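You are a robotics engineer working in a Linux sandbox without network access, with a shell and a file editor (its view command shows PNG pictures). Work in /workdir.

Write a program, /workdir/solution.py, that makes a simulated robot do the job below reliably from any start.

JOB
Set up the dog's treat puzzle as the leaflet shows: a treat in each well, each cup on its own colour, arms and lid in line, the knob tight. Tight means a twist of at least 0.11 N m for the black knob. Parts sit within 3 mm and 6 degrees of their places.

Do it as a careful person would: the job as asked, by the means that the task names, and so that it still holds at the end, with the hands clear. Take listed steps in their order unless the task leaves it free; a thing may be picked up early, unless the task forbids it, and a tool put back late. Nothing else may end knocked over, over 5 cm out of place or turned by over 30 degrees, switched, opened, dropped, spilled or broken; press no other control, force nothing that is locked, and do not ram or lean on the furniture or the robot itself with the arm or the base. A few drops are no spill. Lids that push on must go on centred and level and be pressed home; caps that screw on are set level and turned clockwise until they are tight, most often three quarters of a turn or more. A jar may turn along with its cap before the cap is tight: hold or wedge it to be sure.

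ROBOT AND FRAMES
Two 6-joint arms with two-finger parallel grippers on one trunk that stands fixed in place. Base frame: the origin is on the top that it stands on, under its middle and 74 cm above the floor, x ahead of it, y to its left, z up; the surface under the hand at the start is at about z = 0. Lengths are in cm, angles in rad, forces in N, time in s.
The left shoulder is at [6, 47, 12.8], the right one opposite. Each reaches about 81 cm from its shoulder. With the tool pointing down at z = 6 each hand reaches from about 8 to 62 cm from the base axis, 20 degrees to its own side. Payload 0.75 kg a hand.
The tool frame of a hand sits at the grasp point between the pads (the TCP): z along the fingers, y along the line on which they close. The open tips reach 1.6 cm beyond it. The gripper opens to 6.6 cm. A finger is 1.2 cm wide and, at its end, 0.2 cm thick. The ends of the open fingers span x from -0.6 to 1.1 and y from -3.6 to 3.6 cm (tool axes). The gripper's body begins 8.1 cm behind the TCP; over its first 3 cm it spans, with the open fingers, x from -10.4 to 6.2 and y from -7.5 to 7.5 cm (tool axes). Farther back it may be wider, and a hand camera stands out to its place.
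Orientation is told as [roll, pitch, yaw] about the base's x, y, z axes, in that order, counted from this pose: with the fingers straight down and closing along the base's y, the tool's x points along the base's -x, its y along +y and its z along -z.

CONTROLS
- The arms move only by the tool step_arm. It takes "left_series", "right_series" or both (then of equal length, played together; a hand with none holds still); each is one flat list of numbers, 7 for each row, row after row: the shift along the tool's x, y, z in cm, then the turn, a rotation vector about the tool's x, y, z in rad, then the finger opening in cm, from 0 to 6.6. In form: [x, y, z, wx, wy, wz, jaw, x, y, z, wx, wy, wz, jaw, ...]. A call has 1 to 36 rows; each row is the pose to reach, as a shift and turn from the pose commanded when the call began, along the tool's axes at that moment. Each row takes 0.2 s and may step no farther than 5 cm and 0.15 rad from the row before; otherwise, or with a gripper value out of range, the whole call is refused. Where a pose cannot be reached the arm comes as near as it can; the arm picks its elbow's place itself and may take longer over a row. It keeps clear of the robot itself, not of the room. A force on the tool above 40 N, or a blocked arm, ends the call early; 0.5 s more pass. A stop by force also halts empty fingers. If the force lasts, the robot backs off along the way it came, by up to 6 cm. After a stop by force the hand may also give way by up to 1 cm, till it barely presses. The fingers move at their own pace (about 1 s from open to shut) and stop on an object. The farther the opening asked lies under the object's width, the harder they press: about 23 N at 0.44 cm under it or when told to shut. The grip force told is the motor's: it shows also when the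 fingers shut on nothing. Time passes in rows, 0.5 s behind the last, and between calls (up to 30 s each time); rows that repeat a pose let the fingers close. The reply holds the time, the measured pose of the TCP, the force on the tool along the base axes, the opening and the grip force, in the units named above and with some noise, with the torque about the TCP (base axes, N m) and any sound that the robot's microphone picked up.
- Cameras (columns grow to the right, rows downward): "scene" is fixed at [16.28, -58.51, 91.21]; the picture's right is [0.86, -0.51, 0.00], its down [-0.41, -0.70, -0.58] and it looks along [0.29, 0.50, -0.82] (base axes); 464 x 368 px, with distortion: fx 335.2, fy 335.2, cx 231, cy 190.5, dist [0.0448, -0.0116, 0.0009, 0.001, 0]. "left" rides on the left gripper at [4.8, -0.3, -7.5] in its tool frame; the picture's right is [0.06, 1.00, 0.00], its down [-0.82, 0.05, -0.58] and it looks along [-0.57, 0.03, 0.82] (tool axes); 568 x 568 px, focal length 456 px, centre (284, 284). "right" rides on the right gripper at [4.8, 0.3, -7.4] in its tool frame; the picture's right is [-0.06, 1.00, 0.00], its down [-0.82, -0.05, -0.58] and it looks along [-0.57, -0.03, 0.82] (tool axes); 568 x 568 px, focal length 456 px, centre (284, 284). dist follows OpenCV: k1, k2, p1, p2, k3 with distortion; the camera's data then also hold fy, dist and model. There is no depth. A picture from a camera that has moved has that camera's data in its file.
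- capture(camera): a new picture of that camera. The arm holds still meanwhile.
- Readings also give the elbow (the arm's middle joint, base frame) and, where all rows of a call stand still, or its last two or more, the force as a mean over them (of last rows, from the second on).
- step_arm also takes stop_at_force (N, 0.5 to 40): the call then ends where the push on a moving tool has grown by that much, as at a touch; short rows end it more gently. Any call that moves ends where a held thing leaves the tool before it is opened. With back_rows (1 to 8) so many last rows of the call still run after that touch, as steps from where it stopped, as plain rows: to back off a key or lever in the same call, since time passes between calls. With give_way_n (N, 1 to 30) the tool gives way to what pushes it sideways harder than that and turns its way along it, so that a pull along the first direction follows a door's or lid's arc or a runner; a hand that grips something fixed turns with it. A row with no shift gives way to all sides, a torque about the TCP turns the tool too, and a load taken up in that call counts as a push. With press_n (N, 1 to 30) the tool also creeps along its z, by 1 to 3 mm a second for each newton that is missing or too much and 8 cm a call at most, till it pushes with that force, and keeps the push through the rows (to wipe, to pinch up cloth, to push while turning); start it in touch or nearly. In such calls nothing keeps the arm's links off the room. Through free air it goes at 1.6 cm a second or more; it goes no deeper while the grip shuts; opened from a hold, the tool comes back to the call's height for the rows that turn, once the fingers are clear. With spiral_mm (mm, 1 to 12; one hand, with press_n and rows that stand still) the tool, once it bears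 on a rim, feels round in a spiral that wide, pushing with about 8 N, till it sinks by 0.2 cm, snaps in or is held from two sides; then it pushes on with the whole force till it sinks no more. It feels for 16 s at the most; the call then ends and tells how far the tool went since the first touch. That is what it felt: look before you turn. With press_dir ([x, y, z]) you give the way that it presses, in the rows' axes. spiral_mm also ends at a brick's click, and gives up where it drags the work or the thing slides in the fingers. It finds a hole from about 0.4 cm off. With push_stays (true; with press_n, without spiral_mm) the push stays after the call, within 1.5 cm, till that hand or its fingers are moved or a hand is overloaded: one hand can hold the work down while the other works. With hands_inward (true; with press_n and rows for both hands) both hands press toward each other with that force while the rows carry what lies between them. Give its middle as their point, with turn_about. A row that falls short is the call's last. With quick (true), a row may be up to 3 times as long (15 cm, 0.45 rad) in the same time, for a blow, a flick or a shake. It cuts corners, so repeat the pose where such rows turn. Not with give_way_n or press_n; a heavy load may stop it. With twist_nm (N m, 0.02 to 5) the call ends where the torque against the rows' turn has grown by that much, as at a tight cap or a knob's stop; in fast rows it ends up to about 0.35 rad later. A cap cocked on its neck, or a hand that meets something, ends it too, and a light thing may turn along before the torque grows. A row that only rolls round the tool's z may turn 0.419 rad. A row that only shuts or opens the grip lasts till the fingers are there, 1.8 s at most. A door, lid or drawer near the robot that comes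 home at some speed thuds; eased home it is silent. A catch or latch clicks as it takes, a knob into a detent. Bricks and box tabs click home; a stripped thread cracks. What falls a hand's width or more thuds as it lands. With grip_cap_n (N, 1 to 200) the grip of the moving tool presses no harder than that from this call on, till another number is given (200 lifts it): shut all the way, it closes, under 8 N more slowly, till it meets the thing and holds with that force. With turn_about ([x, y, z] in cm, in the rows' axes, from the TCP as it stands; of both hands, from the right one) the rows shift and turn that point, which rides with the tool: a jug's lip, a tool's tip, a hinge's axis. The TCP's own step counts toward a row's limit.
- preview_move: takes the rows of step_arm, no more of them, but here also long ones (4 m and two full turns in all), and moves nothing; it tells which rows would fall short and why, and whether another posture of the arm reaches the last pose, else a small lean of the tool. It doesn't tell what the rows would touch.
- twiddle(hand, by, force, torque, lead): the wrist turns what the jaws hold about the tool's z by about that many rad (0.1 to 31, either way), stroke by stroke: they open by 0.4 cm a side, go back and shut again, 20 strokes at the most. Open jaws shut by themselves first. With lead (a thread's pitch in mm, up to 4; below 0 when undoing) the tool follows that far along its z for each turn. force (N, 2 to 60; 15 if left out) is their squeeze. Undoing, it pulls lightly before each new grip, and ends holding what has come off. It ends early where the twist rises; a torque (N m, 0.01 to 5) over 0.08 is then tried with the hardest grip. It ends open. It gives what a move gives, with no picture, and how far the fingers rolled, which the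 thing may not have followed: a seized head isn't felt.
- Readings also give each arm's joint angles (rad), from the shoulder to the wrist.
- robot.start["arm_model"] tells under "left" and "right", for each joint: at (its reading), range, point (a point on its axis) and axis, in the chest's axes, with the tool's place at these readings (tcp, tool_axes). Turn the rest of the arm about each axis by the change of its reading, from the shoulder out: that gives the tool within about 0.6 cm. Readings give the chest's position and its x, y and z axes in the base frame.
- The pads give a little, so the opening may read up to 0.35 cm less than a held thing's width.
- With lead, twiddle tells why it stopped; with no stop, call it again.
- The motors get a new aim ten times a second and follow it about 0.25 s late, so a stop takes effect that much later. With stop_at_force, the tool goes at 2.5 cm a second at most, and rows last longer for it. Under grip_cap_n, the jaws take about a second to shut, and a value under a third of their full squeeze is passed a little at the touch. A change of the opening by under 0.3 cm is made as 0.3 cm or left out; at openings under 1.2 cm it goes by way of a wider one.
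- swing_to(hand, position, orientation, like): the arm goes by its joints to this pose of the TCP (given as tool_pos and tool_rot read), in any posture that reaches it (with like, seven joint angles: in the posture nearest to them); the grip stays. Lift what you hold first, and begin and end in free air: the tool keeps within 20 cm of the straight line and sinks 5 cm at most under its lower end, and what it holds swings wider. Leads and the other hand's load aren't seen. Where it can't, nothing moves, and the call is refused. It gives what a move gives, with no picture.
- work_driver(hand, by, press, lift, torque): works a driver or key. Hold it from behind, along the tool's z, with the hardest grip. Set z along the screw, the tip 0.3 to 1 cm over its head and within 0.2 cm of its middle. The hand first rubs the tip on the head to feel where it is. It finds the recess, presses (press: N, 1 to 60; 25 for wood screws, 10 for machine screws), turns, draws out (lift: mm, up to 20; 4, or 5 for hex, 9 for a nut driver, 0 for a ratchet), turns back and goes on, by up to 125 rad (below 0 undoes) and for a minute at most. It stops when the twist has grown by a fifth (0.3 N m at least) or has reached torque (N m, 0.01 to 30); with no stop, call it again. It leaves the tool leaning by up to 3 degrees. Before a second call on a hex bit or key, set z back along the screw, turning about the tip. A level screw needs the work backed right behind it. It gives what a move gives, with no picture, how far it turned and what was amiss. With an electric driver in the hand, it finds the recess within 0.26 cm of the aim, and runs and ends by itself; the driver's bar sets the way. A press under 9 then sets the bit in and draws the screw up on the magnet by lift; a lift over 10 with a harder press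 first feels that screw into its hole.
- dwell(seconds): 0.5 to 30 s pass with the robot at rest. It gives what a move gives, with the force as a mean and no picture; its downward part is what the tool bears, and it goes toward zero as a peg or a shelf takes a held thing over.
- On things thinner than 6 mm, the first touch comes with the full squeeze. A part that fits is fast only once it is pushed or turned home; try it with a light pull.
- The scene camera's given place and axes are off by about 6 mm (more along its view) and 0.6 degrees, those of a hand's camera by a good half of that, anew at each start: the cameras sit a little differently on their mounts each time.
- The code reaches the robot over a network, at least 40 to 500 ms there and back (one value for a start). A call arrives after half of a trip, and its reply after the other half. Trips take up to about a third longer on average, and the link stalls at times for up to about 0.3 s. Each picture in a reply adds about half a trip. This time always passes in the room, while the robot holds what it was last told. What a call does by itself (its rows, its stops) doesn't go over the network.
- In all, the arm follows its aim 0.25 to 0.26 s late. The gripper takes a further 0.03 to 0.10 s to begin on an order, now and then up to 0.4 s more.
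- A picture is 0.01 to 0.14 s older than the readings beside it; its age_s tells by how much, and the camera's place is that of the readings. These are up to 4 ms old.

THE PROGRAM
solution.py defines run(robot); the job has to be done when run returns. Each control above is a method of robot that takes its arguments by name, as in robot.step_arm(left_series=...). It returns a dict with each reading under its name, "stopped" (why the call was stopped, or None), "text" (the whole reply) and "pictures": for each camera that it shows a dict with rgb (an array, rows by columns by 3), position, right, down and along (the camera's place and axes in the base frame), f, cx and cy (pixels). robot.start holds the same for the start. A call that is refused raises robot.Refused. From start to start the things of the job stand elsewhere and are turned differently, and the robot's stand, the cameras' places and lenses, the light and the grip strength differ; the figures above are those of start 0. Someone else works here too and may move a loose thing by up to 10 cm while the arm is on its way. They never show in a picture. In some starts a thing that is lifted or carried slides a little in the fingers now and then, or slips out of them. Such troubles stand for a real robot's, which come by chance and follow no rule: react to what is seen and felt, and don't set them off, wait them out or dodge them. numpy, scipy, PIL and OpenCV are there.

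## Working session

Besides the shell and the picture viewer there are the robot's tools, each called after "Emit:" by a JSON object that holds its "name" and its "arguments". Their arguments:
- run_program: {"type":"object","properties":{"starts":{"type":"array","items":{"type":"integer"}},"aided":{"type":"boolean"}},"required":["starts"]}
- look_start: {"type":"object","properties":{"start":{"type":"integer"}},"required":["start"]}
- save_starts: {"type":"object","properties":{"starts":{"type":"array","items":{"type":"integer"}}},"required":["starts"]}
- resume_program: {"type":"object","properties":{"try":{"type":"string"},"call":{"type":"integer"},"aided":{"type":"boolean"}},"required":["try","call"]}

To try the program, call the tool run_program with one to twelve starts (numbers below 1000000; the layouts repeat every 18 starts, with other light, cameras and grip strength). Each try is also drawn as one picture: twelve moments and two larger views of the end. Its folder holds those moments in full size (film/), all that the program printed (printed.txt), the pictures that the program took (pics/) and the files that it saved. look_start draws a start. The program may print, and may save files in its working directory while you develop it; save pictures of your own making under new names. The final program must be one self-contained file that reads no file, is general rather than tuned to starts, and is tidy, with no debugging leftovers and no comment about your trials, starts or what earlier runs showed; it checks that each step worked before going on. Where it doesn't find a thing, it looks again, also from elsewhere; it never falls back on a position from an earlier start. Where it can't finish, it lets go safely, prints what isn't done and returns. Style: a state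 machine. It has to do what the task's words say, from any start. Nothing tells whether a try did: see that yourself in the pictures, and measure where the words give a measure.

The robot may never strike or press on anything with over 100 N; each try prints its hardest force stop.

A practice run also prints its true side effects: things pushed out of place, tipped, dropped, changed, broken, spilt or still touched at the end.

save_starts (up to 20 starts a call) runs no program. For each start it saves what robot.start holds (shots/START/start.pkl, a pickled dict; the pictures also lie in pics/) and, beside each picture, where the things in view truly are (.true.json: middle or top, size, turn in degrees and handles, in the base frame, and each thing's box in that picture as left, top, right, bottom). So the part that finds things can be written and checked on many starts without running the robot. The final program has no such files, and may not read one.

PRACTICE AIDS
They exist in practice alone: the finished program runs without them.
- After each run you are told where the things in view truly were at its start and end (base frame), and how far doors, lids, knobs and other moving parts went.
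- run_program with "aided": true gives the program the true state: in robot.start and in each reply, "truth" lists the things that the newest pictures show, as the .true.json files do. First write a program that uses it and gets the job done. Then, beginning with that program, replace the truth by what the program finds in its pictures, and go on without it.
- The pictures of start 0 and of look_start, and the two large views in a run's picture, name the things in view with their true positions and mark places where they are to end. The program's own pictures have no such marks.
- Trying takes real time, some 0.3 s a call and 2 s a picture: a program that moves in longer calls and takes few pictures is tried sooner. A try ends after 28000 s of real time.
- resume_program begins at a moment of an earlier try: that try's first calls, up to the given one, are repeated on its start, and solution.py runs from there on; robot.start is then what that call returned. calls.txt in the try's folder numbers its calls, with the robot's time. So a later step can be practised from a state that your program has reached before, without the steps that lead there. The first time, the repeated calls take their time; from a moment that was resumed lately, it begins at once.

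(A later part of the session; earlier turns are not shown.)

Emit:
{"name": "run_program", "arguments": {"starts": [17,2,9]}}

```text
start 17: the program ran to its end; ended at 425 s after 322 calls; force stops 0; side effects: none; picture: runs/014_start17/film.png
truly, at the start (base frame, cm): puzzle board middle [20.4, -2.2, 5.2], turned 76.0 degrees; red puzzle cup middle [19.5, -24.8, 1.9], turned 111.0 degrees; yellow puzzle cup middle [46.4, -9.4, 1.9], turned 25.0 degrees; blue puzzle cup middle [64.8, -27.7, 1.9], turned -171.0 degrees; green puzzle cup middle [28.5, -38.9, 1.9], turned -76.0 degrees; white spacer middle [29.3, 38.1, 0.5], turned 114.0 degrees; orange puzzle arm middle [41.5, 13.1, 1.2], turned -124.0 degrees; teal puzzle arm middle [35.0, 25.2, 1.2], turned -179.0 degrees; purple puzzle lid middle [53.6, 33.8, 0.6], turned -103.0 degrees; round dog treat middle [40.7, -26.6, 1.2], turned -86.0 degrees; round dog treat middle [40.8, -31.8, 1.2], turned -86.0 degrees; round dog treat middle [41.2, -36.9, 1.2], turned -86.0 degrees; round dog treat middle [41.4, -42.5, 1.2], turned -86.0 degrees; round dog treat middle [46.1, -25.7, 1.2], turned -86.0 degrees; round dog treat middle [46.1, -31.5, 1.2], turned -86.0 degrees; round dog treat middle [47.0, -36.7, 1.2], turned -86.0 degrees
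truly, at the end (base frame, cm): puzzle board middle [20.4, -2.2, 5.2], turned 76.0 degrees; red puzzle cup middle [19.5, -24.8, 1.9], turned 111.0 degrees; blue puzzle cup middle [64.8, -27.7, 1.9], turned -171.0 degrees; green puzzle cup middle [28.5, -38.9, 1.9], turned -76.0 degrees; orange puzzle arm middle [20.4, -2.2, 4.4], turned -103.0 degrees; teal puzzle arm middle [20.4, -2.2, 6.7], turned 77.0 degrees; purple puzzle lid middle [20.4, -2.1, 8.4], turned 77.0 degrees; round dog treat middle [46.1, -25.7, 1.2], turned -86.0 degrees; round dog treat middle [46.1, -31.5, 1.2], turned -86.0 degrees; round dog treat middle [47.0, -36.7, 1.2], turned -86.0 degrees; round dog treat middle [47.3, -42.4, 1.2], turned -86.0 degrees; black knob middle [34.5, 45.3, 1.4], turned 14.0 degrees; steel treat tray middle [43.8, -34.3, 0.5], turned -86.0 degrees
[49] the spacer isn't where it was
[264] the knob isn't where it was
[271] the knob isn't where it was
[278] the knob isn't where it was
[285] the knob isn't where it was
[292] the knob isn't where it was
[299] the knob isn't where it was
[308] the knob isn't where it was
[315] the knob isn't where it was
[322] the knob isn't where it was
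[322] Not done: too many setbacks
calls 322 robot time 425.1 real 442

start 2: the program ran to its end; ended at 1064 s after 615 calls; force stops 0; side effects: none; picture: runs/014_start2/film.png
truly, at the start (base frame, cm): puzzle board middle [35.0, 0.0, 5.2], turned -90.0 degrees; yellow puzzle cup middle [13.1, -9.9, 1.9], turned -77.0 degrees; blue puzzle cup middle [20.2, -17.9, 1.9], turned 120.0 degrees; green puzzle cup middle [30.2, -21.0, 1.9], turned 87.0 degrees; white spacer middle [50.2, 32.7, 0.5], turned -5.0 degrees; orange puzzle arm middle [42.5, 26.6, 1.2], turned -85.0 degrees; teal puzzle arm middle [25.9, 25.2, 1.2], turned 162.0 degrees; purple puzzle lid middle [20.7, 44.0, 0.6], turned 54.0 degrees; round dog treat middle [40.5, -24.6, 1.2], turned -90.0 degrees; round dog treat middle [40.2, -29.8, 1.2], turned -90.0 degrees; round dog treat middle [40.2, -34.9, 1.2], turned -90.0 degrees; round dog treat middle [40.0, -40.5, 1.2], turned -90.0 degrees; round dog treat middle [46.0, -24.1, 1.2], turned -90.0 degrees; round dog treat middle [45.5, -29.9, 1.2], turned -90.0 degrees; round dog treat middle [46.0, -35.2, 1.2], turned -90.0 degrees; round dog treat middle [45.9, -40.8, 1.2], turned -90.0 degrees
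truly, at the end (base frame, cm): puzzle board middle [35.0, 0.0, 5.2], turned -90.0 degrees; red puzzle cup middle [28.9, 11.5, 4.2], turned -104.0 degrees; yellow puzzle cup middle [28.9, -11.5, 4.2], turned -83.0 degrees; blue puzzle cup middle [41.3, -11.4, 4.2], turned 56.0 degrees; green puzzle cup middle [41.2, 11.6, 4.2], turned -167.0 degrees; orange puzzle arm middle [35.0, 0.0, 4.4], turned -90.0 degrees; teal puzzle arm middle [35.0, 0.0, 6.7], turned 90.0 degrees; purple puzzle lid middle [35.0, 0.0, 8.4], turned 90.0 degrees; black knob middle [35.0, 0.0, 11.1], turned 135.0 degrees; steel treat tray middle [43.0, -32.5, 0.5], turned -90.0 degrees; dog treat tin middle [65.0, -54.0, 6.5], turned -115.0 degrees
[274] the knob has moved
[281] the knob has moved
[307] the left hand is held off
[315] knob 10.1 10.12
[316] knob 9.8 10.11
[317] knob 9.5 9.84
[318] knob 9.2 9.84
[319] the arm has no room for the strokes ['time: 568.6', 'fingers rolled: 6.353', 'strokes: 6', 'stopped: the arm has no room for the strokes'] 7.88871712176172
[577] the green cup isn't where it was
calls 615 robot time 1063.3 real 1166

start 9: the program ran to its end; ended at 1034 s after 578 calls; force stops 0; side effects: none; picture: runs/014_start9/film.png
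truly, at the start (base frame, cm): puzzle board middle [29.7, -10.3, 5.2], turned 0.0 degrees; red puzzle cup middle [32.5, -59.4, 1.9], turned -30.0 degrees; yellow puzzle cup middle [19.3, -35.6, 1.9], turned 67.0 degrees; blue puzzle cup middle [28.1, -32.6, 1.9], turned -163.0 degrees; green puzzle cup middle [65.9, -26.1, 1.9], turned -101.0 degrees; white spacer middle [46.9, 13.6, 0.5], turned -96.0 degrees; orange puzzle arm middle [25.7, 26.3, 1.2], turned -73.0 degrees; teal puzzle arm middle [28.3, 9.0, 1.2], turned -7.0 degrees; purple puzzle lid middle [24.0, 40.0, 0.6], turned 173.0 degrees; round dog treat middle [42.1, -28.8, 1.2], turned -93.0 degrees; round dog treat middle [41.5, -34.0, 1.2], turned -93.0 degrees; round dog treat middle [41.2, -39.1, 1.2], turned -93.0 degrees; round dog treat middle [40.7, -44.7, 1.2], turned -93.0 degrees; round dog treat middle [47.6, -28.6, 1.2], turned -93.0 degrees; round dog treat middle [46.8, -34.3, 1.2], turned -93.0 degrees; round dog treat middle [47.0, -39.6, 1.2], turned -93.0 degrees
truly, at the end (base frame, cm): puzzle board middle [29.1, -8.9, 5.2], turned -3.0 degrees; red puzzle cup middle [17.2, -14.6, 4.2], turned 37.0 degrees; yellow puzzle cup middle [40.2, -15.8, 4.2], turned 68.0 degrees; blue puzzle cup middle [40.9, -3.3, 4.2], turned -144.0 degrees; green puzzle cup middle [65.9, -26.1, 1.9], turned -101.0 degrees; orange puzzle arm middle [29.1, -8.9, 4.4], turned -163.0 degrees; teal puzzle arm middle [29.1, -8.9, 6.7], turned 19.0 degrees; purple puzzle lid middle [29.1, -8.9, 8.4], turned 18.0 degrees; round dog treat middle [17.9, -2.3, 3.1], turned -41.0 degrees; black knob middle [29.1, -8.9, 11.2], turned -43.0 degrees; steel treat tray middle [44.1, -36.8, 0.5], turned -93.0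 degrees; leaflet middle [63.5, 1.5, 13.3], turned -87.0 degrees; dog treat tin middle [70.0, -59.0, 6.5], turned -115.0 degrees
[329] knob 10.1 9.96
[330] knob 9.8 9.87
[331] knob 9.5 9.85
[332] knob 9.2 9.86
[333] the grip shut on nothing ['time: 591.7', 'fingers rolled: 2.635', 'strokes: 4', 'stopped: the grip shut on nothing'] 8.657931579405789
[506] the green cup isn't where it was
[515] the green cup isn't where it was
[524] the green cup isn't where it was
[533] the green cup isn't where it was
[542] the green cup isn't where it was
[551] the green cup isn't where it was
[560] the green cup isn't where it was
[569] the green cup isn't where it was
[578] the green cup isn't where it was
[578] Not done: too many setbacks
calls 578 robot time 1032.9 real 1180
```

```bash
cd /workdir && git add -A src dev/*.py >/dev/null 2>&1; git commit -qm "pipeline v2" ; awk '$1>=255 && $1<=335' runs/014_start2/log.txt | cut -c1-200; tail -5 runs/014_start2/printed.txt | cut -c1-400
```

```text
 255   load seen 0.90 match 0.77 d [ 0.01 -0.   -0.  ] [ 0.   0.1 -0. ] at [-3.39  0.04  3.93] open 4.73
 255   board left OK seen 0.08 match 0.96 tw [-0.07  0.07  0.02] [-0.  -0.2 -0.1] slack 0.086 strain 1 [34.62  0.2 ] -90.1
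 255   inspect teal arm seen 0.08 match 1.00 off [-0.01 -0.   -0.01] yaw 0.5 +-0.1
 255   inspect orange arm seen 0.00 match 0.00 off [0. 0. 0.] yaw 0.3 +-57.3
 256     nudge z 10.75 miss [-0.15  0.01  0.23] ang 0.9 
 257     nudge z 10.75 miss [-0.06 -0.19  0.53] ang 1.2 
 258     nudge z 10.75 miss [-0.03 -0.06  0.28] ang 0.8 
 259     nudge z 10.75 miss [-0.07  0.04  0.15] ang 0.6 
 260     nudge z 10.75 miss [-0.1   0.16  0.04] ang 0.5 
 261     nudge z 10.75 miss [0.07 0.02 0.08] ang 0.3 
 261   settle n=6 [0.07 0.02 0.08] bias [ -0.   2. -11.  -4.   1.  -5.]
 261 INSERT  
 262     nudge z 9.50 miss [0.04 0.13 0.1 ] ang 0.3 T
 263     nudge z 7.70 miss [-0.03  0.13 -0.48] ang 0.4 T
 264     nudge z 7.45 miss [-0.06  0.1  -0.59] ang 0.5 T
 265     nudge z 7.20 miss [-0.04  0.13 -0.76] ang 0.7 T
 265 RELEASE  
 266   jaw (6.1,) 6.12 calls 1 tips 8.13
 267 CHECK  
 268   board left OK seen 0.35 match 1.00 tw [-0.03 -0.09  0.03] [ 0.2 -0.2 -0.1] slack 0.023 strain 2 [34.6   0.18] -90.1
 268   inspect lid seen 0.55 match 1.00 off [ 0.04 -0.02  0.04] yaw -0.5 +-0.1
 268   inspect teal arm seen 0.19 match 0.12 off [0.01 0.   0.02] yaw 23.0 +-0.3
 268   inspect orange arm seen 0.00 match 0.00 off [0. 0. 0.] yaw 0.3 +-57.3
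 268 NEXT_STEP  
 268 LOCATE knob on the post 
 268 PLAN  
 268 APPROACH  left yaw -0.07 tilt 0.00 along 0.0 cost 0.00 spot None
 272 GRASP  
 273     nudge z 3.99 miss [-0.08  0.12  0.01] ang 0.3 
 274 PRINT the knob has moved
 274 RECOVER  
 275   jaw (4.7,) 4.71 calls 1 tips 3.94
 276 LOCATE knob on the post 
 276 PLAN  
 276 APPROACH  left yaw -0.08 tilt 0.00 along 0.0 cost 0.00 spot None
 279 GRASP  
 280     nudge z 4.01 miss [-0.09 -0.13  0.04] ang 0.6 
 281 PRINT the knob has moved
 281 RECOVER  
 282   jaw (4.7,) 4.71 calls 1 tips 3.93
 283 LOCATE knob on the post 
 283 PLAN  
 283 APPROACH  left yaw -0.08 tilt 0.00 along 0.0 cost 0.00 spot None
 286 GRASP  
 287     nudge z 4.01 miss [-0.06  0.03 -0.2 ] ang 0.4 
 289     nudge z 3.28 miss [ 0.07  0.01 -0.09] ang 0.4 
 289   settle n=1 [ 0.07  0.01 -0.09] bias [ 0. -6. -6.  5.  3. -2.]
 290     nudge z 1.78 miss [0.11 0.03 0.08] ang 0.4 
 291     nudge z 1.18 miss [ 0.12 -0.04  0.09] ang 0.4 
 292     nudge z 1.18 miss [ 0.06 -0.09  0.13] ang 0.6 
 292   settle n=2 [ 0.06 -0.09  0.13] bias [ 0. -6. -7.  5.  3. -3.]
 293   jaw (15.0,) 3.21 calls 1 tips 1.01
 295   load seen 0.60 match 0.47 d [0. 0. 0.] [0. 0. 0.] at [ 0.08 -0.    2.63] open 3.21
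 295 CARRY  
 299   load seen 0.60 match 0.67 d [-0.08  0.02  0.19] [-0. -0.  0.] at [0.   0.02 2.82] open 3.21
 299   board left OK seen 0.21 match 1.00 tw [ 0.08  0.02 -0.03] [-0.   0.   0.1] slack 0.016 strain 1 [34.64  0.18] -90.0
 299   inspect lid seen 0.27 match 1.00 off [ 0.06 -0.02  0.03] yaw -0.3 +-0.1
 299   inspect teal arm seen 0.00 match 0.00 off [0. 0. 0.] yaw 0.5 +-57.3
 299   inspect orange arm seen 0.00 match 0.00 off [0. 0. 0.] yaw 0.3 +-57.3
 299 LOWER  left yaw -1.02 tilt 0.00 along 0.0 cost 0.10 spot None
 300     nudge z 11.60 miss [-0.03 -0.15 -0.54] ang 1.0 
 301   load seen 0.62 match 0.54 d [0. 0. 0.] [0. 0. 0.] at [0.   0.02 2.82] open 3.21
 301   board left OK seen 0.20 match 1.00 tw [-0.06  0.02 -0.04] [-0.  -0.1  0. ] slack 0.017 strain 1 [34.62  0.2 ] -90.0
 301   inspect lid seen 0.29 match 1.00 off [ 0.07 -0.06  0.02] yaw -0.3 +-0.1
 301   inspect teal arm seen 0.00 match 0.00 off [0. 0. 0.] yaw 0.5 +-57.3
 301   inspect orange arm seen 0.00 match 0.00 off [0. 0. 0.] yaw 0.3 +-57.3
 302     nudge z 10.75 miss [ 0.02 -0.13  0.02] ang 1.0 
 303     nudge z 10.75 miss [-0.   -0.12  0.27] ang 1.0 
 304     nudge z 10.75 miss [-0.1  -0.16  0.01] ang 0.4 
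 305     nudge z 10.75 miss [-0.03  0.07 -0.29] ang 0.6 
 306     nudge z 10.75 miss [-0.02  0.15  0.02] ang 0.7 
 307     nudge z 10.75 miss [ 0.03 -0.03  0.93] ang 0.7 
 307 PRINT the left hand is held off
 307 RECOVER  
 307 CARRY  
 310   load seen 0.60 match 0.50 d [0. 0. 0.] [0. 0. 0.] at [0.   0.02 2.82] open 3.21
 310   board left OK seen 0.23 match 1.00 tw [ 0.02  0.03 -0.02] [-0.   0.1  0.1] slack 0.015 strain 0 [34.61  0.21] -90.0
 310   inspect lid seen 0.26 match 1.00 off [ 0.02 -0.04  0.01] yaw -0.4 +-0.1
 310   inspect teal arm seen 0.00 match 0.00 off [0. 0. 0.] yaw 0.5 +-57.3
 310   inspect orange arm seen 0.00 match 0.00 off [0. 0. 0.] yaw 0.3 +-57.3
 310 LOWER  left yaw -1.02 tilt 0.00 along 0.0 cost 0.10 spot None
 311     nudge z 11.60 miss [ 0.14 -0.07  0.01] ang 0.4 
 312   load seen 0.60 match 0.56 d [0. 0. 0.] [0. 0. 0.] at [0.   0.02 2.82] open 3.21
 312   board left OK seen 0.20 match 1.00 tw [-0.05 -0.01 -0.04] [ 0.  -0.1 -0. ] slack 0.018 strain 1 [34.59  0.21] -90.0
 312   inspect lid seen 0.28 match 1.00 off [ 0.07 -0.06  0.02] yaw -0.3 +-0.1
 312   inspect teal arm seen 0.00 match 0.00 off [0. 0. 0.] yaw 0.5 +-57.3
 312   inspect orange arm seen 0.00 match 0.00 off [0. 0. 0.] yaw 0.3 +-57.3
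 313     nudge z 10.75 miss [-0.1  -0.1   0.01] ang 0.3 
 314     nudge z 10.75 miss [ 0.01 -0.03  0.12] ang 0.3 
 314   settle n=2 [ 0.01 -0.03  0.12] bias [-1. -2. -5. -0.  1.  1.]
 314 SCREW  
 315     nudge z 10.10 miss [ 0.05  0.06 -0.02] ang 0.2 T
 315 PRINT knob 10.1 10.12
 316     nudge z 9.80 miss [ 0.02  0.04 -0.31] ang 0.4 T
 316 PRINT knob 9.8 10.11
 317     nudge z 9.50 miss [-0.03 -0.02 -0.34] ang 0.4 T
 317 PRINT knob 9.5 9.84
 318     nudge z 9.20 miss [-0.03 -0.02 -0.64] ang 0.4 T
 318 PRINT knob 9.2 9.84
 319    TEXT twiddle fingers rolled: 6.353 / strokes: 6 / stopped: the arm has no room for the strokes
 319 PRINT the arm has no room for the strokes ['time: 568.6', 'fingers rolled: 6.353', 'strokes: 6', 'stopped: the arm has no room for the strokes'] 7.88871712176172
 319 RELEASE  
 320   jaw (4.7,) 4.71 calls 1 tips 9.35
 321 CHECK  
 322   board left OK seen 0.34 match 1.00 tw [0.12 0.17 0.07] [-0.5  0.2  0.2] slack 0.014 strain 4 [34.61  0.26] -90.0
 322   inspect lid seen 0.41 match 0.99 off [-0.05  0.09  0.02] yaw -0.1 +-0.1
 322   inspect teal arm seen 0.00 match 0.00 off [0. 0. 0.] yaw 0.5 +-57.3
 322   inspect orange arm seen 0.00 match 0.00 off [0. 0. 0.] yaw 0.3 +-57.3
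 322   inspect knob seen 0.92 match 0.65 off [-0.04 -0.    0.27] yaw 38.2 +-5.3
 322 NEXT_STEP  
 322 LOCATE treat in the red well 
 322 PLAN  
 322 APPROACH  right yaw 0.59 tilt 0.36 along 0.0 cost 0.00 spot None
 328 GRASP  
 329     nudge z 3.37 miss [-0.11 -0.26  0.04] ang 0.6 
 331     nudge z 2.63 miss [ 0.02 -0.19 -0.04] ang 0.6 
 331   settle n=1 [ 0.02 -0.19 -0.04] bias [ -3. -16. -11. -11.  22.  12.]
 332     nudge z 1.43 miss [-0.06  0.1  -0.03] ang 0.8 
 332   settle n=1 [-0.06  0.1  -0.03] bias [ -3. -16.  -9.  -7.  19.  10.]
 333   jaw (5.0,) 2.22 calls 1 tips 1.11
 335   load seen 0.60 match 0.94 d [-0.05 -0.03 -0.02] [ 0. -0. -0.] at [ 0.55 -0.03  2.44] open 2.22
 335 CARRY  
[317] knob 9.5 9.84
[318] knob 9.2 9.84
[319] the arm has no room for the strokes ['time: 568.6', 'fingers rolled: 6.353', 'strokes: 6', 'stopped: the arm has no room for the strokes'] 7.88871712176172
[577] the green cup isn't where it was
calls 615 robot time 1063.3 real 1166bash: git: command not found
```

View /workdir/runs/014_start2/film.png

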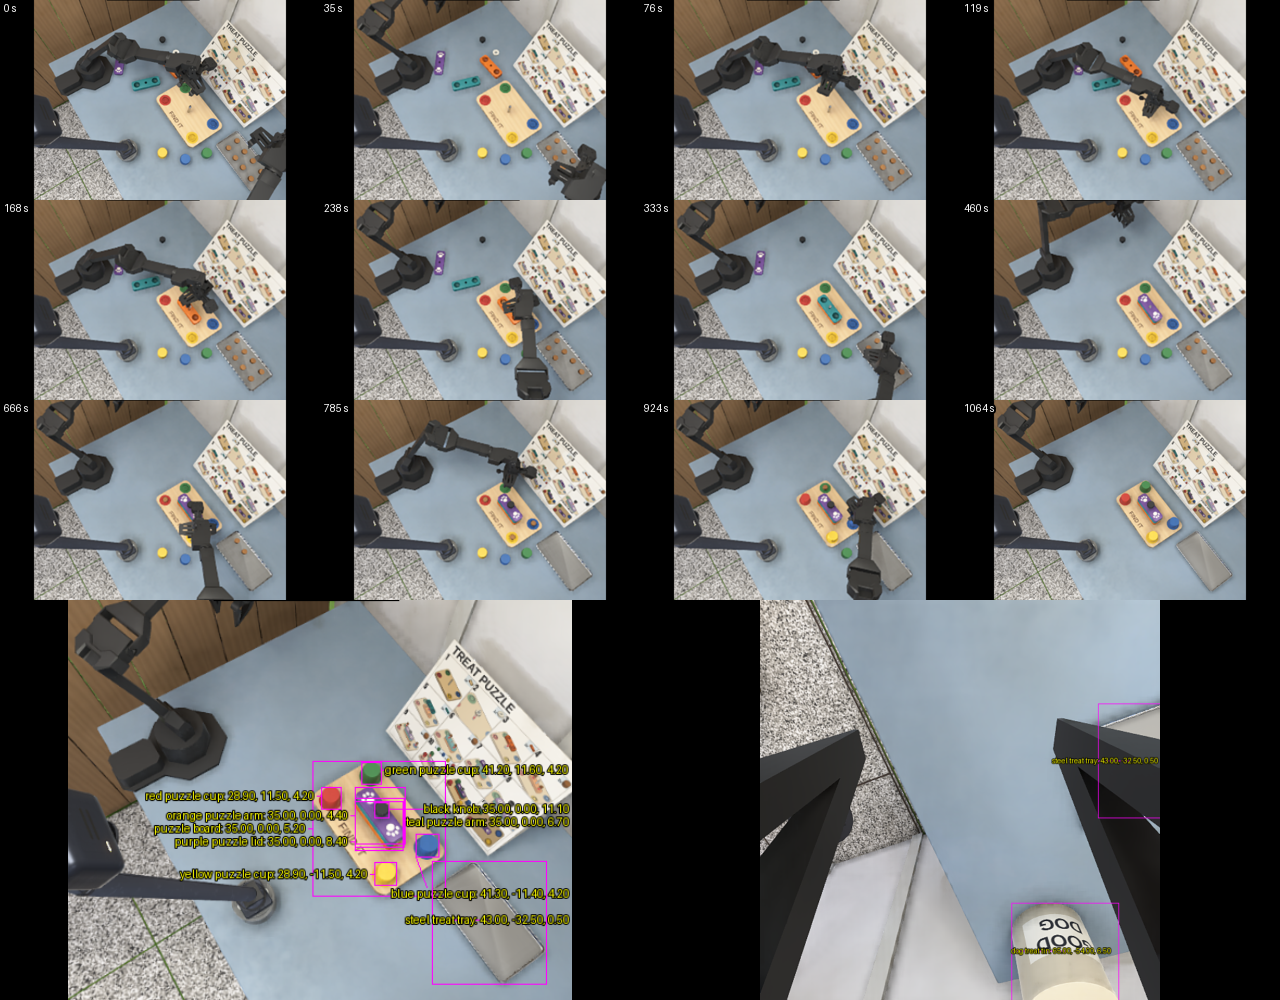

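```bash
cd /workdir && wc -l src/*.py && cat src/a_head.py src/b_parts.py
```

```text
   93 src/a_head.py
  127 src/b_parts.py
  303 src/c_vision.py
  184 src/d_arm.py
  206 src/e_hand.py
  214 src/f_scene.py
   85 src/g_rig.py
  367 src/h_job.py
 1579 total
"""Sets up the dog's treat puzzle with two soft arms and their hand cameras.

Lengths are in cm, angles in rad. A pose is a pair (position, rotation matrix); the
origin of a part is the middle of its underside. The arms' readings are some degrees
off, so each hand is calibrated on its own fingers and on the puzzle board, and every
grasp and placement is aimed from a fresh close picture.
"""
from dataclasses import dataclass, field, replace

import cv2
import numpy as np
from numpy.linalg import norm
from scipy import ndimage
from scipy.spatial.transform import Rotation

# ---------------------------------------------------------------- geometry

UP = np.array([0.0, 0.0, 1.0])
DOWN = np.diag([-1.0, 1.0, -1.0])


def rz(a):
    c, s = np.cos(a), np.sin(a)
    return np.array([[c, -s, 0.0], [s, c, 0.0], [0.0, 0.0, 1.0]])


def ry(a):
    c, s = np.cos(a), np.sin(a)
    return np.array([[c, 0.0, s], [0.0, 1.0, 0.0], [-s, 0.0, c]])


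def rexp(w):
    return cv2.Rodrigues(np.array(w, float))[0]


def rlog(R):
    return Rotation.from_matrix(R).as_rotvec()


def wrap(a, period=2 * np.pi):
    return (a + period / 2) % period - period / 2


def heading(R):
    """Turn about the vertical of a part, or of a tool that points downward."""
    return np.arctan2(-R[0, 1], R[1, 1])


def lean(R):
    return np.arccos(min(1.0, abs(R[2, 2])))


def attitude(yaw, tilt=0.0):
    """Tool axes with level jaws and the fingers tilted towards the heading yaw."""
    return rz(yaw) @ ry(-tilt) @ DOWN


def compose(a, b):
    return a[0] + a[1] @ b[0], a[1] @ b[1]


def invert(a):
    return -a[1].T @ a[0], a[1].T


def apply(pose, points):
    return pose[0] + np.asarray(points) @ pose[1].T


def raised(pose, dz):
    return pose[0] + dz * UP, pose[1]


def upright(x, y, z, yaw=0.0):
    return np.array([x, y, z], float), rz(yaw)


def circle(radius, z=0.0, x=0.0, y=0.0, n=48):
    t = np.arange(n) * 2 * np.pi / n
    return np.c_[x + radius * np.cos(t), y + radius * np.sin(t), np.full(n, z)]


def slab(half_x, half_y, corner, levels):
    """Hull points of a rounded box; levels are pairs (height, inset)."""
    return np.vstack([circle(corner - inset, z, sx * (half_x - corner), sy * (half_y - corner), n=24)
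                      for z, inset in levels for sx in (-1, 1) for sy in (-1, 1)])


def turned(levels):
    """Hull points of a round thing; levels are pairs (height, radius)."""
    return np.vstack([circle(radius, z) for z, radius in levels])


# ---------------------------------------------------------------- the things

@dataclass
class Shape:
    colour: str
    half_length: float
    half_width: float
    height: float
    hull: np.ndarray
    outline: np.ndarray = None                      # what shows as its colour, if not the hull
    holes: list = field(default_factory=list)       # (x, radius) of rims in the top face
    spots: list = field(default_factory=list)       # (x, y, colour) of discs on the top face
    bite: float = 1.0                               # fingertips this far below the top
    pad: float = 0.25                               # held this far along the tool's x
    squeeze: float = 15.0                           # N

    def __post_init__(self):
        self.is_round = self.half_length == self.half_width
        if self.is_round:
            self.top = np.vstack([circle(self.half_width * k, self.height, n=n) for k, n in ((1, 16), (0.5, 6))])
        else:
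            self.top = np.array([(x, y, self.height) for x in np.linspace(-1, 1, 21) * self.half_length
                                 for y in np.linspace(-1, 1, 7) * self.half_width])


BOARD_TOP = 2.3
POST_TOP = 10.3
RING_TOP = 3.0
TRAY_TOP = 0.4
SPOT_RADIUS = 2.9
SPOTS = {"red": (-11.5, -6.2), "yellow": (11.5, -6.2), "blue": (11.5, 6.2), "green": (-11.5, 6.2)}
ARM_WELL = 4.8
ARM_WELL_DEPTH = 1.8
BORE = (0.0, 0.66)


def bar(colour, height, holes, bite):
    hull = slab(7.2, 2.38, 1.2, [(0.0, 0.0), (height, 0.0)])
    return Shape(colour, 7.2, 2.4, height, hull, holes=holes, bite=bite, squeeze=20.0)


def cup(colour):
    return Shape(colour, 2.3, 2.3, 3.8, turned([(0.0, 2.3), (3.5, 2.3), (3.8, 2.15)]), bite=2.0, squeeze=10.0)


BOARD = Shape("wood", 15.5, 10.0, BOARD_TOP, slab(15.5, 10.0, 2.5, [(0.0, 0.0), (2.15, 0.0), (BOARD_TOP, 0.15)]),
              spots=[(x, y, colour) for colour, (x, y) in SPOTS.items()])
POST = Shape("wood", 0.6, 0.6, POST_TOP, turned([(BOARD_TOP, 0.6), (POST_TOP, 0.6)]))
SUNK_TREAT = Shape(None, 1.2, 1.2, 1.6, circle(1.17, 1.5))
SHAPES = {
    "spacer": Shape("pale", 1.8, 1.8, 0.9, turned([(0.0, 1.8), (0.9, 1.8)]), outline=circle(1.775, 0.9), bite=0.72),
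    "orange arm": bar("orange", 2.3, [BORE, (-ARM_WELL, 1.58), (ARM_WELL, 1.58)], 1.9),
    "teal arm": bar("teal", 2.3, [BORE, (-ARM_WELL, 1.58), (ARM_WELL, 1.58)], 1.9),
    "lid": bar("purple", 1.2, [BORE], 1.0),
    "knob": Shape("dark", 1.7, 1.7, 2.8, turned([(0.0, 1.0), (1.0, 1.65), (2.6, 1.65), (2.8, 1.5)]),
                  bite=1.6, pad=0.0),
    "treat": Shape("brown", 1.2, 1.2, 1.6, turned([(0.0, 1.12), (0.1, 1.18), (1.5, 1.18), (1.6, 1.08)]),
                   bite=0.7, squeeze=5.0),
    **{colour + " cup": cup(colour) for colour in SPOTS},
}


@dataclass(eq=False)
class Step:
    """One line of the leaflet: a kind of part and its seat, in the board's frame."""
    name: str
    where: str
    seat: tuple
    entry: float                # from this height down its underside is guided
    rim: float = 0.0            # the fingertips stay above this
    carrier: "Step" = None      # the arm whose well is the seat


def leaflet():
    steps, z = [], BOARD_TOP
    for name in ("spacer", "orange arm", "teal arm", "lid", "knob"):
        layer = Step(name, "on the post", (0.0, 0.0, z), POST_TOP)
        z += SHAPES[name].height
        steps.append(layer)
        steps += [Step("treat", "in the " + name, (x, 0.0, z - ARM_WELL_DEPTH), z, z, layer)
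                  for x, _ in SHAPES[name].holes[1:]]
    steps += [Step("treat", f"in the {colour} well", (x, y, BOARD_TOP), RING_TOP, RING_TOP)
              for colour, (x, y) in SPOTS.items()]
    steps += [Step(colour + " cup", "on its colour", (x, y, BOARD_TOP), BOARD_TOP + SHAPES["treat"].height)
              for colour, (x, y) in SPOTS.items()]
    return steps


FULL_OPENING = 6.6
TIP = np.array([0.3, 0.0, 1.6])                     # between the fingertips, in the tool frame


def finger_edge(opening, side):
    """The corners that outline a finger in its hand's camera, in the tool frame."""
    corners = np.array([[1.74, 1.56, -2.4], [0.815, 0.166, 1.6], [0.815, 0.0, 1.6],
                        [-0.172, 0.0, 1.6], [-1.586, 0.387, -2.4]])
    return (corners + [0.0, opening / 2, 0.0]) * [1.0, side, 1.0]


def tip_level(tool):
    return apply(tool, TIP)[2] - 0.55 * abs(tool[1][2, 0])


def grip_pose(shape, pose, yaw, tilt, along):
    """The tool's pose when it holds an upright part, some way along it from its middle."""
    axes = attitude(yaw, tilt)
    middle = pose[0] + along * rz(yaw)[:, 0] + (shape.height - shape.bite / 2 + 0.45 * abs(np.sin(tilt))) * UP
    return middle - axes @ [shape.pad, 0.0, TIP[2] - shape.bite / 2 / np.cos(tilt)], axes


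def gripper_gap(points, tool, opening):
    """Least distance from points to the fingers, the gripper's body and its camera."""
    x, y, z = apply(invert(tool), points[points[:, 2] > tip_level(tool) - 0.05]).T
    y, back = np.abs(y), TIP[2] - z
    fingers = [-back, back - 10, opening / 2 - y, y - opening / 2 - 0.2 - 0.37 * back,
               x - 0.9 - 0.25 * back, -0.3 - 0.36 * back - x]
    body = [z + 8.1, -24 - z, y - 7.5, x - 6.2, -10.4 - x]
    camera = [z + 6.5, -14 - z, y - 2.5, x - 7.5, 3.0 - x]
    return min(np.max(sides, axis=0).min(initial=20.0) for sides in (fingers, body, camera))


def part_gap(points, shape, pose):
    """Least distance from points to a carried part."""
    x, y, z = apply(invert(pose), points).T
    return np.max([np.abs(x) - shape.half_length, np.abs(y) - shape.half_width, -z], axis=0).min(initial=20.0)
```

```bash
cd /workdir && cat src/c_vision.py
```

```text
# ---------------------------------------------------------------- vision

TABLE_TINT = np.array([0.80, 0.91, 1.0])


def sample(image, uv, how=cv2.INTER_LINEAR):
    """Image values at an array of pixels that has two or three axes."""
    grid = np.asarray(uv, np.float32)
    if grid.ndim == 2:
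        return sample(image, grid[:, None], how)[:, 0]
    return cv2.remap(image, grid, None, how, borderMode=cv2.BORDER_REPLICATE)


def table_gains(pictures):
    """White balance that gives the table, which fills most of these pictures, its own tint."""
    pixels = np.vstack([p["rgb"][:300:4, 120:450:4].reshape(-1, 3) for p in pictures]).astype(float)
    pixels = pixels[(pixels.min(1) > 70) & (pixels.max(1) < 245)]
    gains = TABLE_TINT / np.median(pixels / pixels[:, 2:], axis=0)
    return gains / gains.mean()


def colour_masks(image):
    """Which pixels may belong to each colour of thing; glare makes all of them paler."""
    soft = cv2.GaussianBlur(image, (0, 0), 0.8)
    h, s, v = cv2.split(cv2.cvtColor(soft, cv2.COLOR_RGB2HSV))
    warmth = (soft[..., 0] + 1) / (soft[..., 2] + 1)
    table = (h > 185) & (h < 240) & (warmth < 0.94) & (s < 0.37) & (v > 45)
    level = np.median(v[table]) if table.mean() > 0.02 else 0.7 * np.percentile(v, 80)
    lit = v > 28
    return {
        "table": table & (v > 0.42 * level),
        "red": lit & ((h < 15) | (h > 340)) & (s > np.where(v > 200, 0.22, 0.36)),
        "orange": lit & (h > 6) & (h < 36) & (s > 0.30),
        "brown": lit & (h > 8) & (h < 36) & (s > 0.33),
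        "wood": ((h > 22) & (h < 70) & (s > 0.14) & (v > 0.4 * level)) | ((warmth > 0.99) & (s < 0.2) & (v > 200)),
        "yellow": lit & (h > 39) & (h < 68) & (s > np.interp(h, [42, 50, 57], [0.55, 0.38, 0.27])),
        "green": lit & (h > 90) & (h < 160) & (s > 0.2),
        "teal": lit & (h > 160) & (h < 194) & (s > 0.2),
        "blue": lit & (h > 202) & (h < 235) & (s > 0.39),
        "purple": lit & (h > 250) & (h < 305) & (s > 0.17),
        "pale": (warmth > 0.95) & (s < 0.22) & (v > 0.75 * level),
        "dark": (v < 0.25 * level) | ((v < 0.58 * level) & (s < 0.2)),
    }


class View:
    """A picture with the poses of its camera and of the tool that carries it."""

    def __init__(self, picture, gains, reading, tool, camera):
        self.reading, self.tool, self.camera = reading, tool, camera
        self.image = np.minimum(picture["rgb"] * gains, 255 * gains.min()).astype(np.float32)
        self.focal = picture["f"]
        self.centre = np.array([picture["cx"], picture["cy"]]) - 0.5
        self.size = np.array(self.image.shape[1::-1])
        self.masks = {name: mask.astype(np.float32) for name, mask in colour_masks(self.image).items()}
        self.hidden = np.zeros(self.image.shape[:2], np.uint8)

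    def project(self, points):
        q = (points - self.camera[0]) @ self.camera[1]
        return q[..., :2] / np.maximum(q[..., 2:], 0.5) * self.focal + self.centre

    def on_plane(self, uv, z):
        rays = np.c_[(uv - self.centre) / self.focal, np.ones(len(uv))] @ self.camera[1].T
        return self.camera[0] + rays * ((z - self.camera[0][2]) / np.minimum(rays[:, 2:], -0.05))

    def cover(self, points, margin=0, onto=None):
        """Mask of the convex body with these points."""
        mask = np.zeros_like(self.hidden) if onto is None else onto
        hull = cv2.convexHull(np.clip(self.project(points), -8000, 8000).round().astype(np.int32))
        cv2.fillConvexPoly(mask, hull, 1)
        if margin:
            cv2.polylines(mask, [hull], True, 1, 2 * margin)
        return mask

    def hide_fingers(self, opening):
        for side in (-1, 1):
            edge = finger_edge(opening, side)
            far = np.vstack([edge[0] + 0.95 * (edge[0] - edge[1]), edge[4] + 1.6 * (edge[4] - edge[3])])
            self.cover(apply(self.tool, np.vstack([edge, far, far + [0.0, 3.0 * side, 0.0]])), 4, self.hidden)

    def shows(self, uv, hidden=None):
        inside = np.all((uv > 1) & (uv < self.size - 2), axis=-1)
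        return inside & (sample(self.hidden if hidden is None else hidden, uv, cv2.INTER_NEAREST) == 0)

    def jacobian(self, points, normals, pivot):
        """How points move along picture normals when they are shifted, and turned about a pivot."""
        q = (points - self.camera[0]) @ self.camera[1]
        g = np.c_[normals, -(normals * q[:, :2]).sum(1) / q[:, 2]] * (self.focal / q[:, 2:])
        g = g @ self.camera[1].T
        return np.c_[g, np.cross(points - pivot, g)]


def loop_edges(view, loop, count):
    """Even samples of a closed convex loop of points, with outward normals in the picture."""
    loop = np.vstack([loop, loop[:1]])
    along = np.r_[0.0, np.cumsum(norm(np.diff(loop, axis=0), axis=1))]
    at = (np.arange(count) + 0.5) / count * along[-1]
    points, ahead = (np.column_stack([np.interp(t, along, c) for c in loop.T]) for t in (at, at + 1e-3))
    front = (points - view.camera[0]) @ view.camera[1][:, 2] > 1.5
    uv = view.project(points)
    step = view.project(ahead) - uv
    normals = np.c_[step[:, 1], -step[:, 0]] / (norm(step, axis=1, keepdims=True) + 1e-12)
    normals *= np.sign(((uv - uv.mean(0)) * normals).sum(1))[:, None]
    return points[front], normals[front]


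def model_edges(view, shape, pose):
    """Groups (points, normals, colour inside or None, is the outline) that the thing should show."""
    body = apply(pose, shape.hull if shape.outline is None else shape.outline)
    hull = cv2.convexHull(view.project(body).astype(np.float32), returnPoints=False)[:, 0]
    points, normals = loop_edges(view, body[hull], 60 if shape.is_round else 140)
    if shape.spots:
        top = points[:, 2] > pose[0][2] + 0.8 * shape.height
        points, normals = points[top], normals[top]
    groups = [(points, normals, shape.colour, True)]
    for x, radius in shape.holes:
        groups.append((*loop_edges(view, apply(pose, circle(radius, shape.height, x)), 36), None, False))
    for x, y, colour in shape.spots:
        groups.append((*loop_edges(view, apply(pose, circle(SPOT_RADIUS, shape.height, x, y)), 48), colour, False))
    return [group for group in groups if len(group[0])]


def edge_offsets(view, uv, normals, colour, reach, hidden):
    """Where the edge lies along each normal: (offset in pixels, is in view, was found)."""
    steps = np.linspace(-reach, reach, 4 * int(reach) + 1)
    line = uv[:, None] + steps[None, :, None] * normals[:, None]
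    seen = view.shows(line, hidden).all(1)
    found = seen.copy()
    if colour is not None:
        share = sample(view.masks[colour], line)
        found &= (share[:, :3].max(1) > 0.5) & (share[:, -2:].max(1) < 0.5)
    if colour is None or reach < 4:
        profile = sample(view.image, line)
        outer = profile[:, -2:].mean(1)
        contrast = profile[:, :2].mean(1) - outer
        if colour not in (None, "pale", "dark"):    # blind to shadows on the ground
            contrast -= outer * ((contrast * outer).sum(1) / ((outer ** 2).sum(1) + 1))[:, None]
        size = norm(contrast, axis=1)
        share = np.clip(np.einsum("nsc,nc->ns", profile - outer[:, None], contrast) / (size[:, None] ** 2 + 1e-6), 0, 1)
        found &= size > (22 if colour is None else 8)
    else:
        share = np.maximum.accumulate(share[:, ::-1], axis=1)[:, ::-1]
    return (share.mean(1) - 0.5) * (2 * reach + 0.5), seen, found


@dataclass
class Fit:
    pose: tuple
    twist: np.ndarray           # shift and turn from the guess, about the pivot
    information: np.ndarray     # of the twist, from the picture alone
    seen: float                 # share of the model's edges that is in view
    match: float                # share of those that the picture bears out

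    def slack(self, lever):
        """How far the picture leaves a thing open to slide or, at a lever, to turn on its plane."""
        scale = np.array([1.0, 1.0, 1 / lever])
        planar = self.information[np.ix_([0, 1, 5], [0, 1, 5])] * np.outer(scale, scale)
        return max(np.linalg.eigvalsh(planar)[0], 1e-6) ** -0.5


def fit_shape(view, shape, guess, spread, reach=14, axes=np.eye(3), pivot=None, hidden=None):
    """Moves a shape from a guessed pose onto its edges in the picture.

    spread holds the expected errors of the guess: three shifts and three turns along axes.
    """
    pivot = guess[0] if pivot is None else pivot
    basis = np.kron(np.eye(2), axes)
    prior = np.diag(np.r_[np.zeros(6), 1 / 0.4 ** 2])
    prior[:6, :6] = basis @ np.diag(1 / np.square(spread)) @ basis.T
    state, pose = np.zeros(7), guess    # the seventh is how much the outline is blurred outward
    for window in [r for r in (40, 28, 20, 14, 14, 9, 6) if r <= reach] + [4, 3, 3]:
        rows, offsets, seen, found = [], [], [], []
        for points, normals, colour, is_outline in model_edges(view, shape, pose):
            uv = view.project(points)
            if colour is None and window > max(6, 0.3 * np.ptp(uv, axis=0).min()):
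                continue
            offset, in_view, ok = edge_offsets(view, uv, normals, colour, window, hidden)
            rows.append(np.c_[view.jacobian(points, normals, pivot + state[:3]), np.full(len(points), is_outline)])
            offsets.append(offset - state[6] * is_outline)
            seen.append(in_view)
            found.append(ok)
        if not rows:
            return Fit(guess, np.zeros(6), np.zeros((6, 6)), 0.0, 0.0)
        rows, offsets, seen, found = map(np.concatenate, (rows, offsets, seen, found))
        step, noise = np.zeros(7), max(1.0, window / 5)
        for scale in (window, window / 2, window / 4, window / 4):
            weights = found / (1 + ((offsets - rows @ step) / scale) ** 2) / noise ** 2
            information = rows.T @ (rows * weights[:, None])
            step = np.linalg.solve(information + prior, rows.T @ (weights * offsets) - prior @ state)
        state += step
        turn = rexp(state[3:6])
        pose = pivot + state[:3] + turn @ (guess[0] - pivot), turn @ guess[1]
    good = found & (np.abs(offsets - rows @ step) < 1.3)
    information = information[:6, :6] - np.outer(information[:6, 6], information[6, :6]) / (information + prior)[6, 6]
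    return Fit(pose, state[:6], information, seen.mean(), good.sum() / max(seen.sum(), 1))


def blobs(view, colour, z, least_area, hidden):
    """Patches of a colour, each as points on the plane at height z, with its area there."""
    mask = cv2.morphologyEx(np.uint8(view.masks[colour] * (hidden == 0)), cv2.MORPH_OPEN, np.ones((3, 3)))
    for contour in cv2.findContours(mask, cv2.RETR_CCOMP, cv2.CHAIN_APPROX_NONE)[0]:
        if len(contour) > 24 and cv2.contourArea(contour, True) < 0:
            rim = np.float32(view.on_plane(contour[:, 0].astype(float), z)[:, :2])
            area = cv2.contourArea(rim)
            if area > least_area and np.abs(rim).max() < 110:
                yield rim, area


def share_of(view, colour, points, hidden=None):
    """Share of those points in view that show a colour; 0 if there are hardly any."""
    uv = view.project(points)
    seen = view.shows(uv, hidden)
    return sample(view.masks[colour], uv)[seen].mean() if seen.sum() >= 4 else 0.0


def share_around(view, colour, shape, pose, hidden):
    """Share of a colour in a band round a thing."""
    body = apply(pose, shape.hull)
    width = max(2, round(0.5 * view.focal / norm(pose[0] - view.camera[0])))
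    band = (view.cover(body, 2 * width) > view.cover(body, width)) & (hidden == 0)
    return view.masks[colour][band].mean() if band.any() else 0.0


def fit_standing(view, shape, guess, slack, hidden):
    """Fits an upright thing that is expected within slack of a pose."""
    reach = view.focal * min(slack, 0.9) / norm(guess[0] - view.camera[0])
    spread = [2 * slack, 2 * slack, 0.15, 1e-3, 1e-3, 1e-3 if shape.is_round else 0.3 * slack]
    return fit_shape(view, shape, guess, spread, reach, hidden=hidden)


def find_parts(view, name, z, hidden):
    """Fits of all upright parts of a kind that the picture shows standing at height z."""
    shape = SHAPES[name]
    footprint = 4 * shape.half_length * shape.half_width
    level = shape.height * (1.0 if shape.outline is not None else 0.6)
    fits = []
    for rim, area in blobs(view, shape.colour, z + level, 0.3 * footprint, hidden):
        (x, y), (a, b), angle = cv2.minAreaRect(rim)
        if area > 4 * footprint or max(a, b) > 2 * shape.half_length + 3 * shape.height:
            continue
        yaw, unseen = np.radians(angle + 90 * (b > a)), shape.half_length - max(a, b) / 2
        shifts = (-unseen, 0.0, unseen) if unseen > 0.4 and not shape.is_round else (0.0,)
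        guesses = [upright(x + shift * np.cos(yaw), y + shift * np.sin(yaw), z, yaw) for shift in shifts]
        best = max((fit_standing(view, shape, guess, 1.0, hidden) for guess in guesses), key=lambda fit: fit.match)
        if best.match > 0.6 and best.seen > 0.45 and abs(best.twist[2]) < 0.7:
            fits.append(best)
    return fits


def board_spots(view, hidden):
    """The coloured discs on wood: (area, middle, place on the board)."""
    for colour, place in SPOTS.items():
        for rim, area in blobs(view, colour, BOARD_TOP, 7.0, hidden):
            middle, radius = cv2.minEnclosingCircle(rim)
            if radius < 5.5 and share_of(view, "wood", circle(radius + 0.4, BOARD_TOP, *middle), hidden) > 0.45:
                yield area, np.array(middle), np.array(place)


def guess_board(spots):
    """Board poses that pairs of discs suggest."""
    spots = sorted(spots, key=lambda spot: -spot[0])
    for i, (_, a, place_a) in enumerate(spots):
        for _, b, place_b in spots[:i]:
            apart, true_apart = complex(*(a - b)), complex(*(place_a - place_b))
            if abs(true_apart) > 0 and abs(abs(apart / true_apart) - 1) < 0.2:
                yaw = np.angle(apart / true_apart)
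                yield upright(*((a + b) / 2 - rz(yaw)[:2, :2] @ (place_a + place_b) / 2), 0.0, yaw)


def fit_mount(view, opening):
    """The camera's shift on its mount, from the outline of the open fingers; None if unclear.

    The view has the tool frame for its world.
    """
    grey = view.image.max(2)
    home, shift, share = view.camera, np.zeros(3), np.linspace(0.08, 0.92, 16)[:, None]
    for reach in (45, 30, 15, 8, 4, 3, 3):
        view.camera = home[0] + shift, home[1]
        rows, offsets = [], []
        for side in (-1, 1):
            corners = finger_edge(opening, side)
            for k in (0, 2, 3):
                a, b = corners[k], corners[k + 1]
                points = a + share * (b - a)
                step = np.diff(view.project(np.array([a, b])), axis=0)[0]
                normals = np.tile(side * np.array([-step[1], step[0]]) / norm(step), (len(points), 1))
                steps = np.linspace(-reach, reach, 4 * reach + 1)
                line = view.project(points)[:, None] + steps[None, :, None] * normals[:, None]
                profile = sample(grey, line)
                dark, light = profile[:, :2].mean(1, keepdims=True), profile[:, -2:].mean(1, keepdims=True)
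                ok = view.shows(line).all(1) & (dark[:, 0] < 0.55 * light[:, 0]) & (light[:, 0] > 70)
                inside = np.clip((light - profile) / (light - dark + 1e-6), 0, 1)
                inside = inside > 0.5 if reach > 4 else inside
                rows.append(-view.jacobian(points, normals, np.zeros(3))[ok, :3])
                offsets.append(((inside.mean(1) - 0.5) * (2 * reach + 0.5))[ok])
        rows, offsets, step = np.vstack(rows), np.concatenate(offsets), np.zeros(3)
        for scale in (reach, reach / 2, reach / 4):
            weights = 1 / (1 + ((offsets - rows @ step) / scale) ** 2)
            step = np.linalg.solve(rows.T @ (rows * weights[:, None]) + 5 * np.eye(3), rows.T @ (weights * offsets))
        shift += step
    return shift if np.sum(np.abs(offsets - rows @ step) < 1.2) > 55 else None
```

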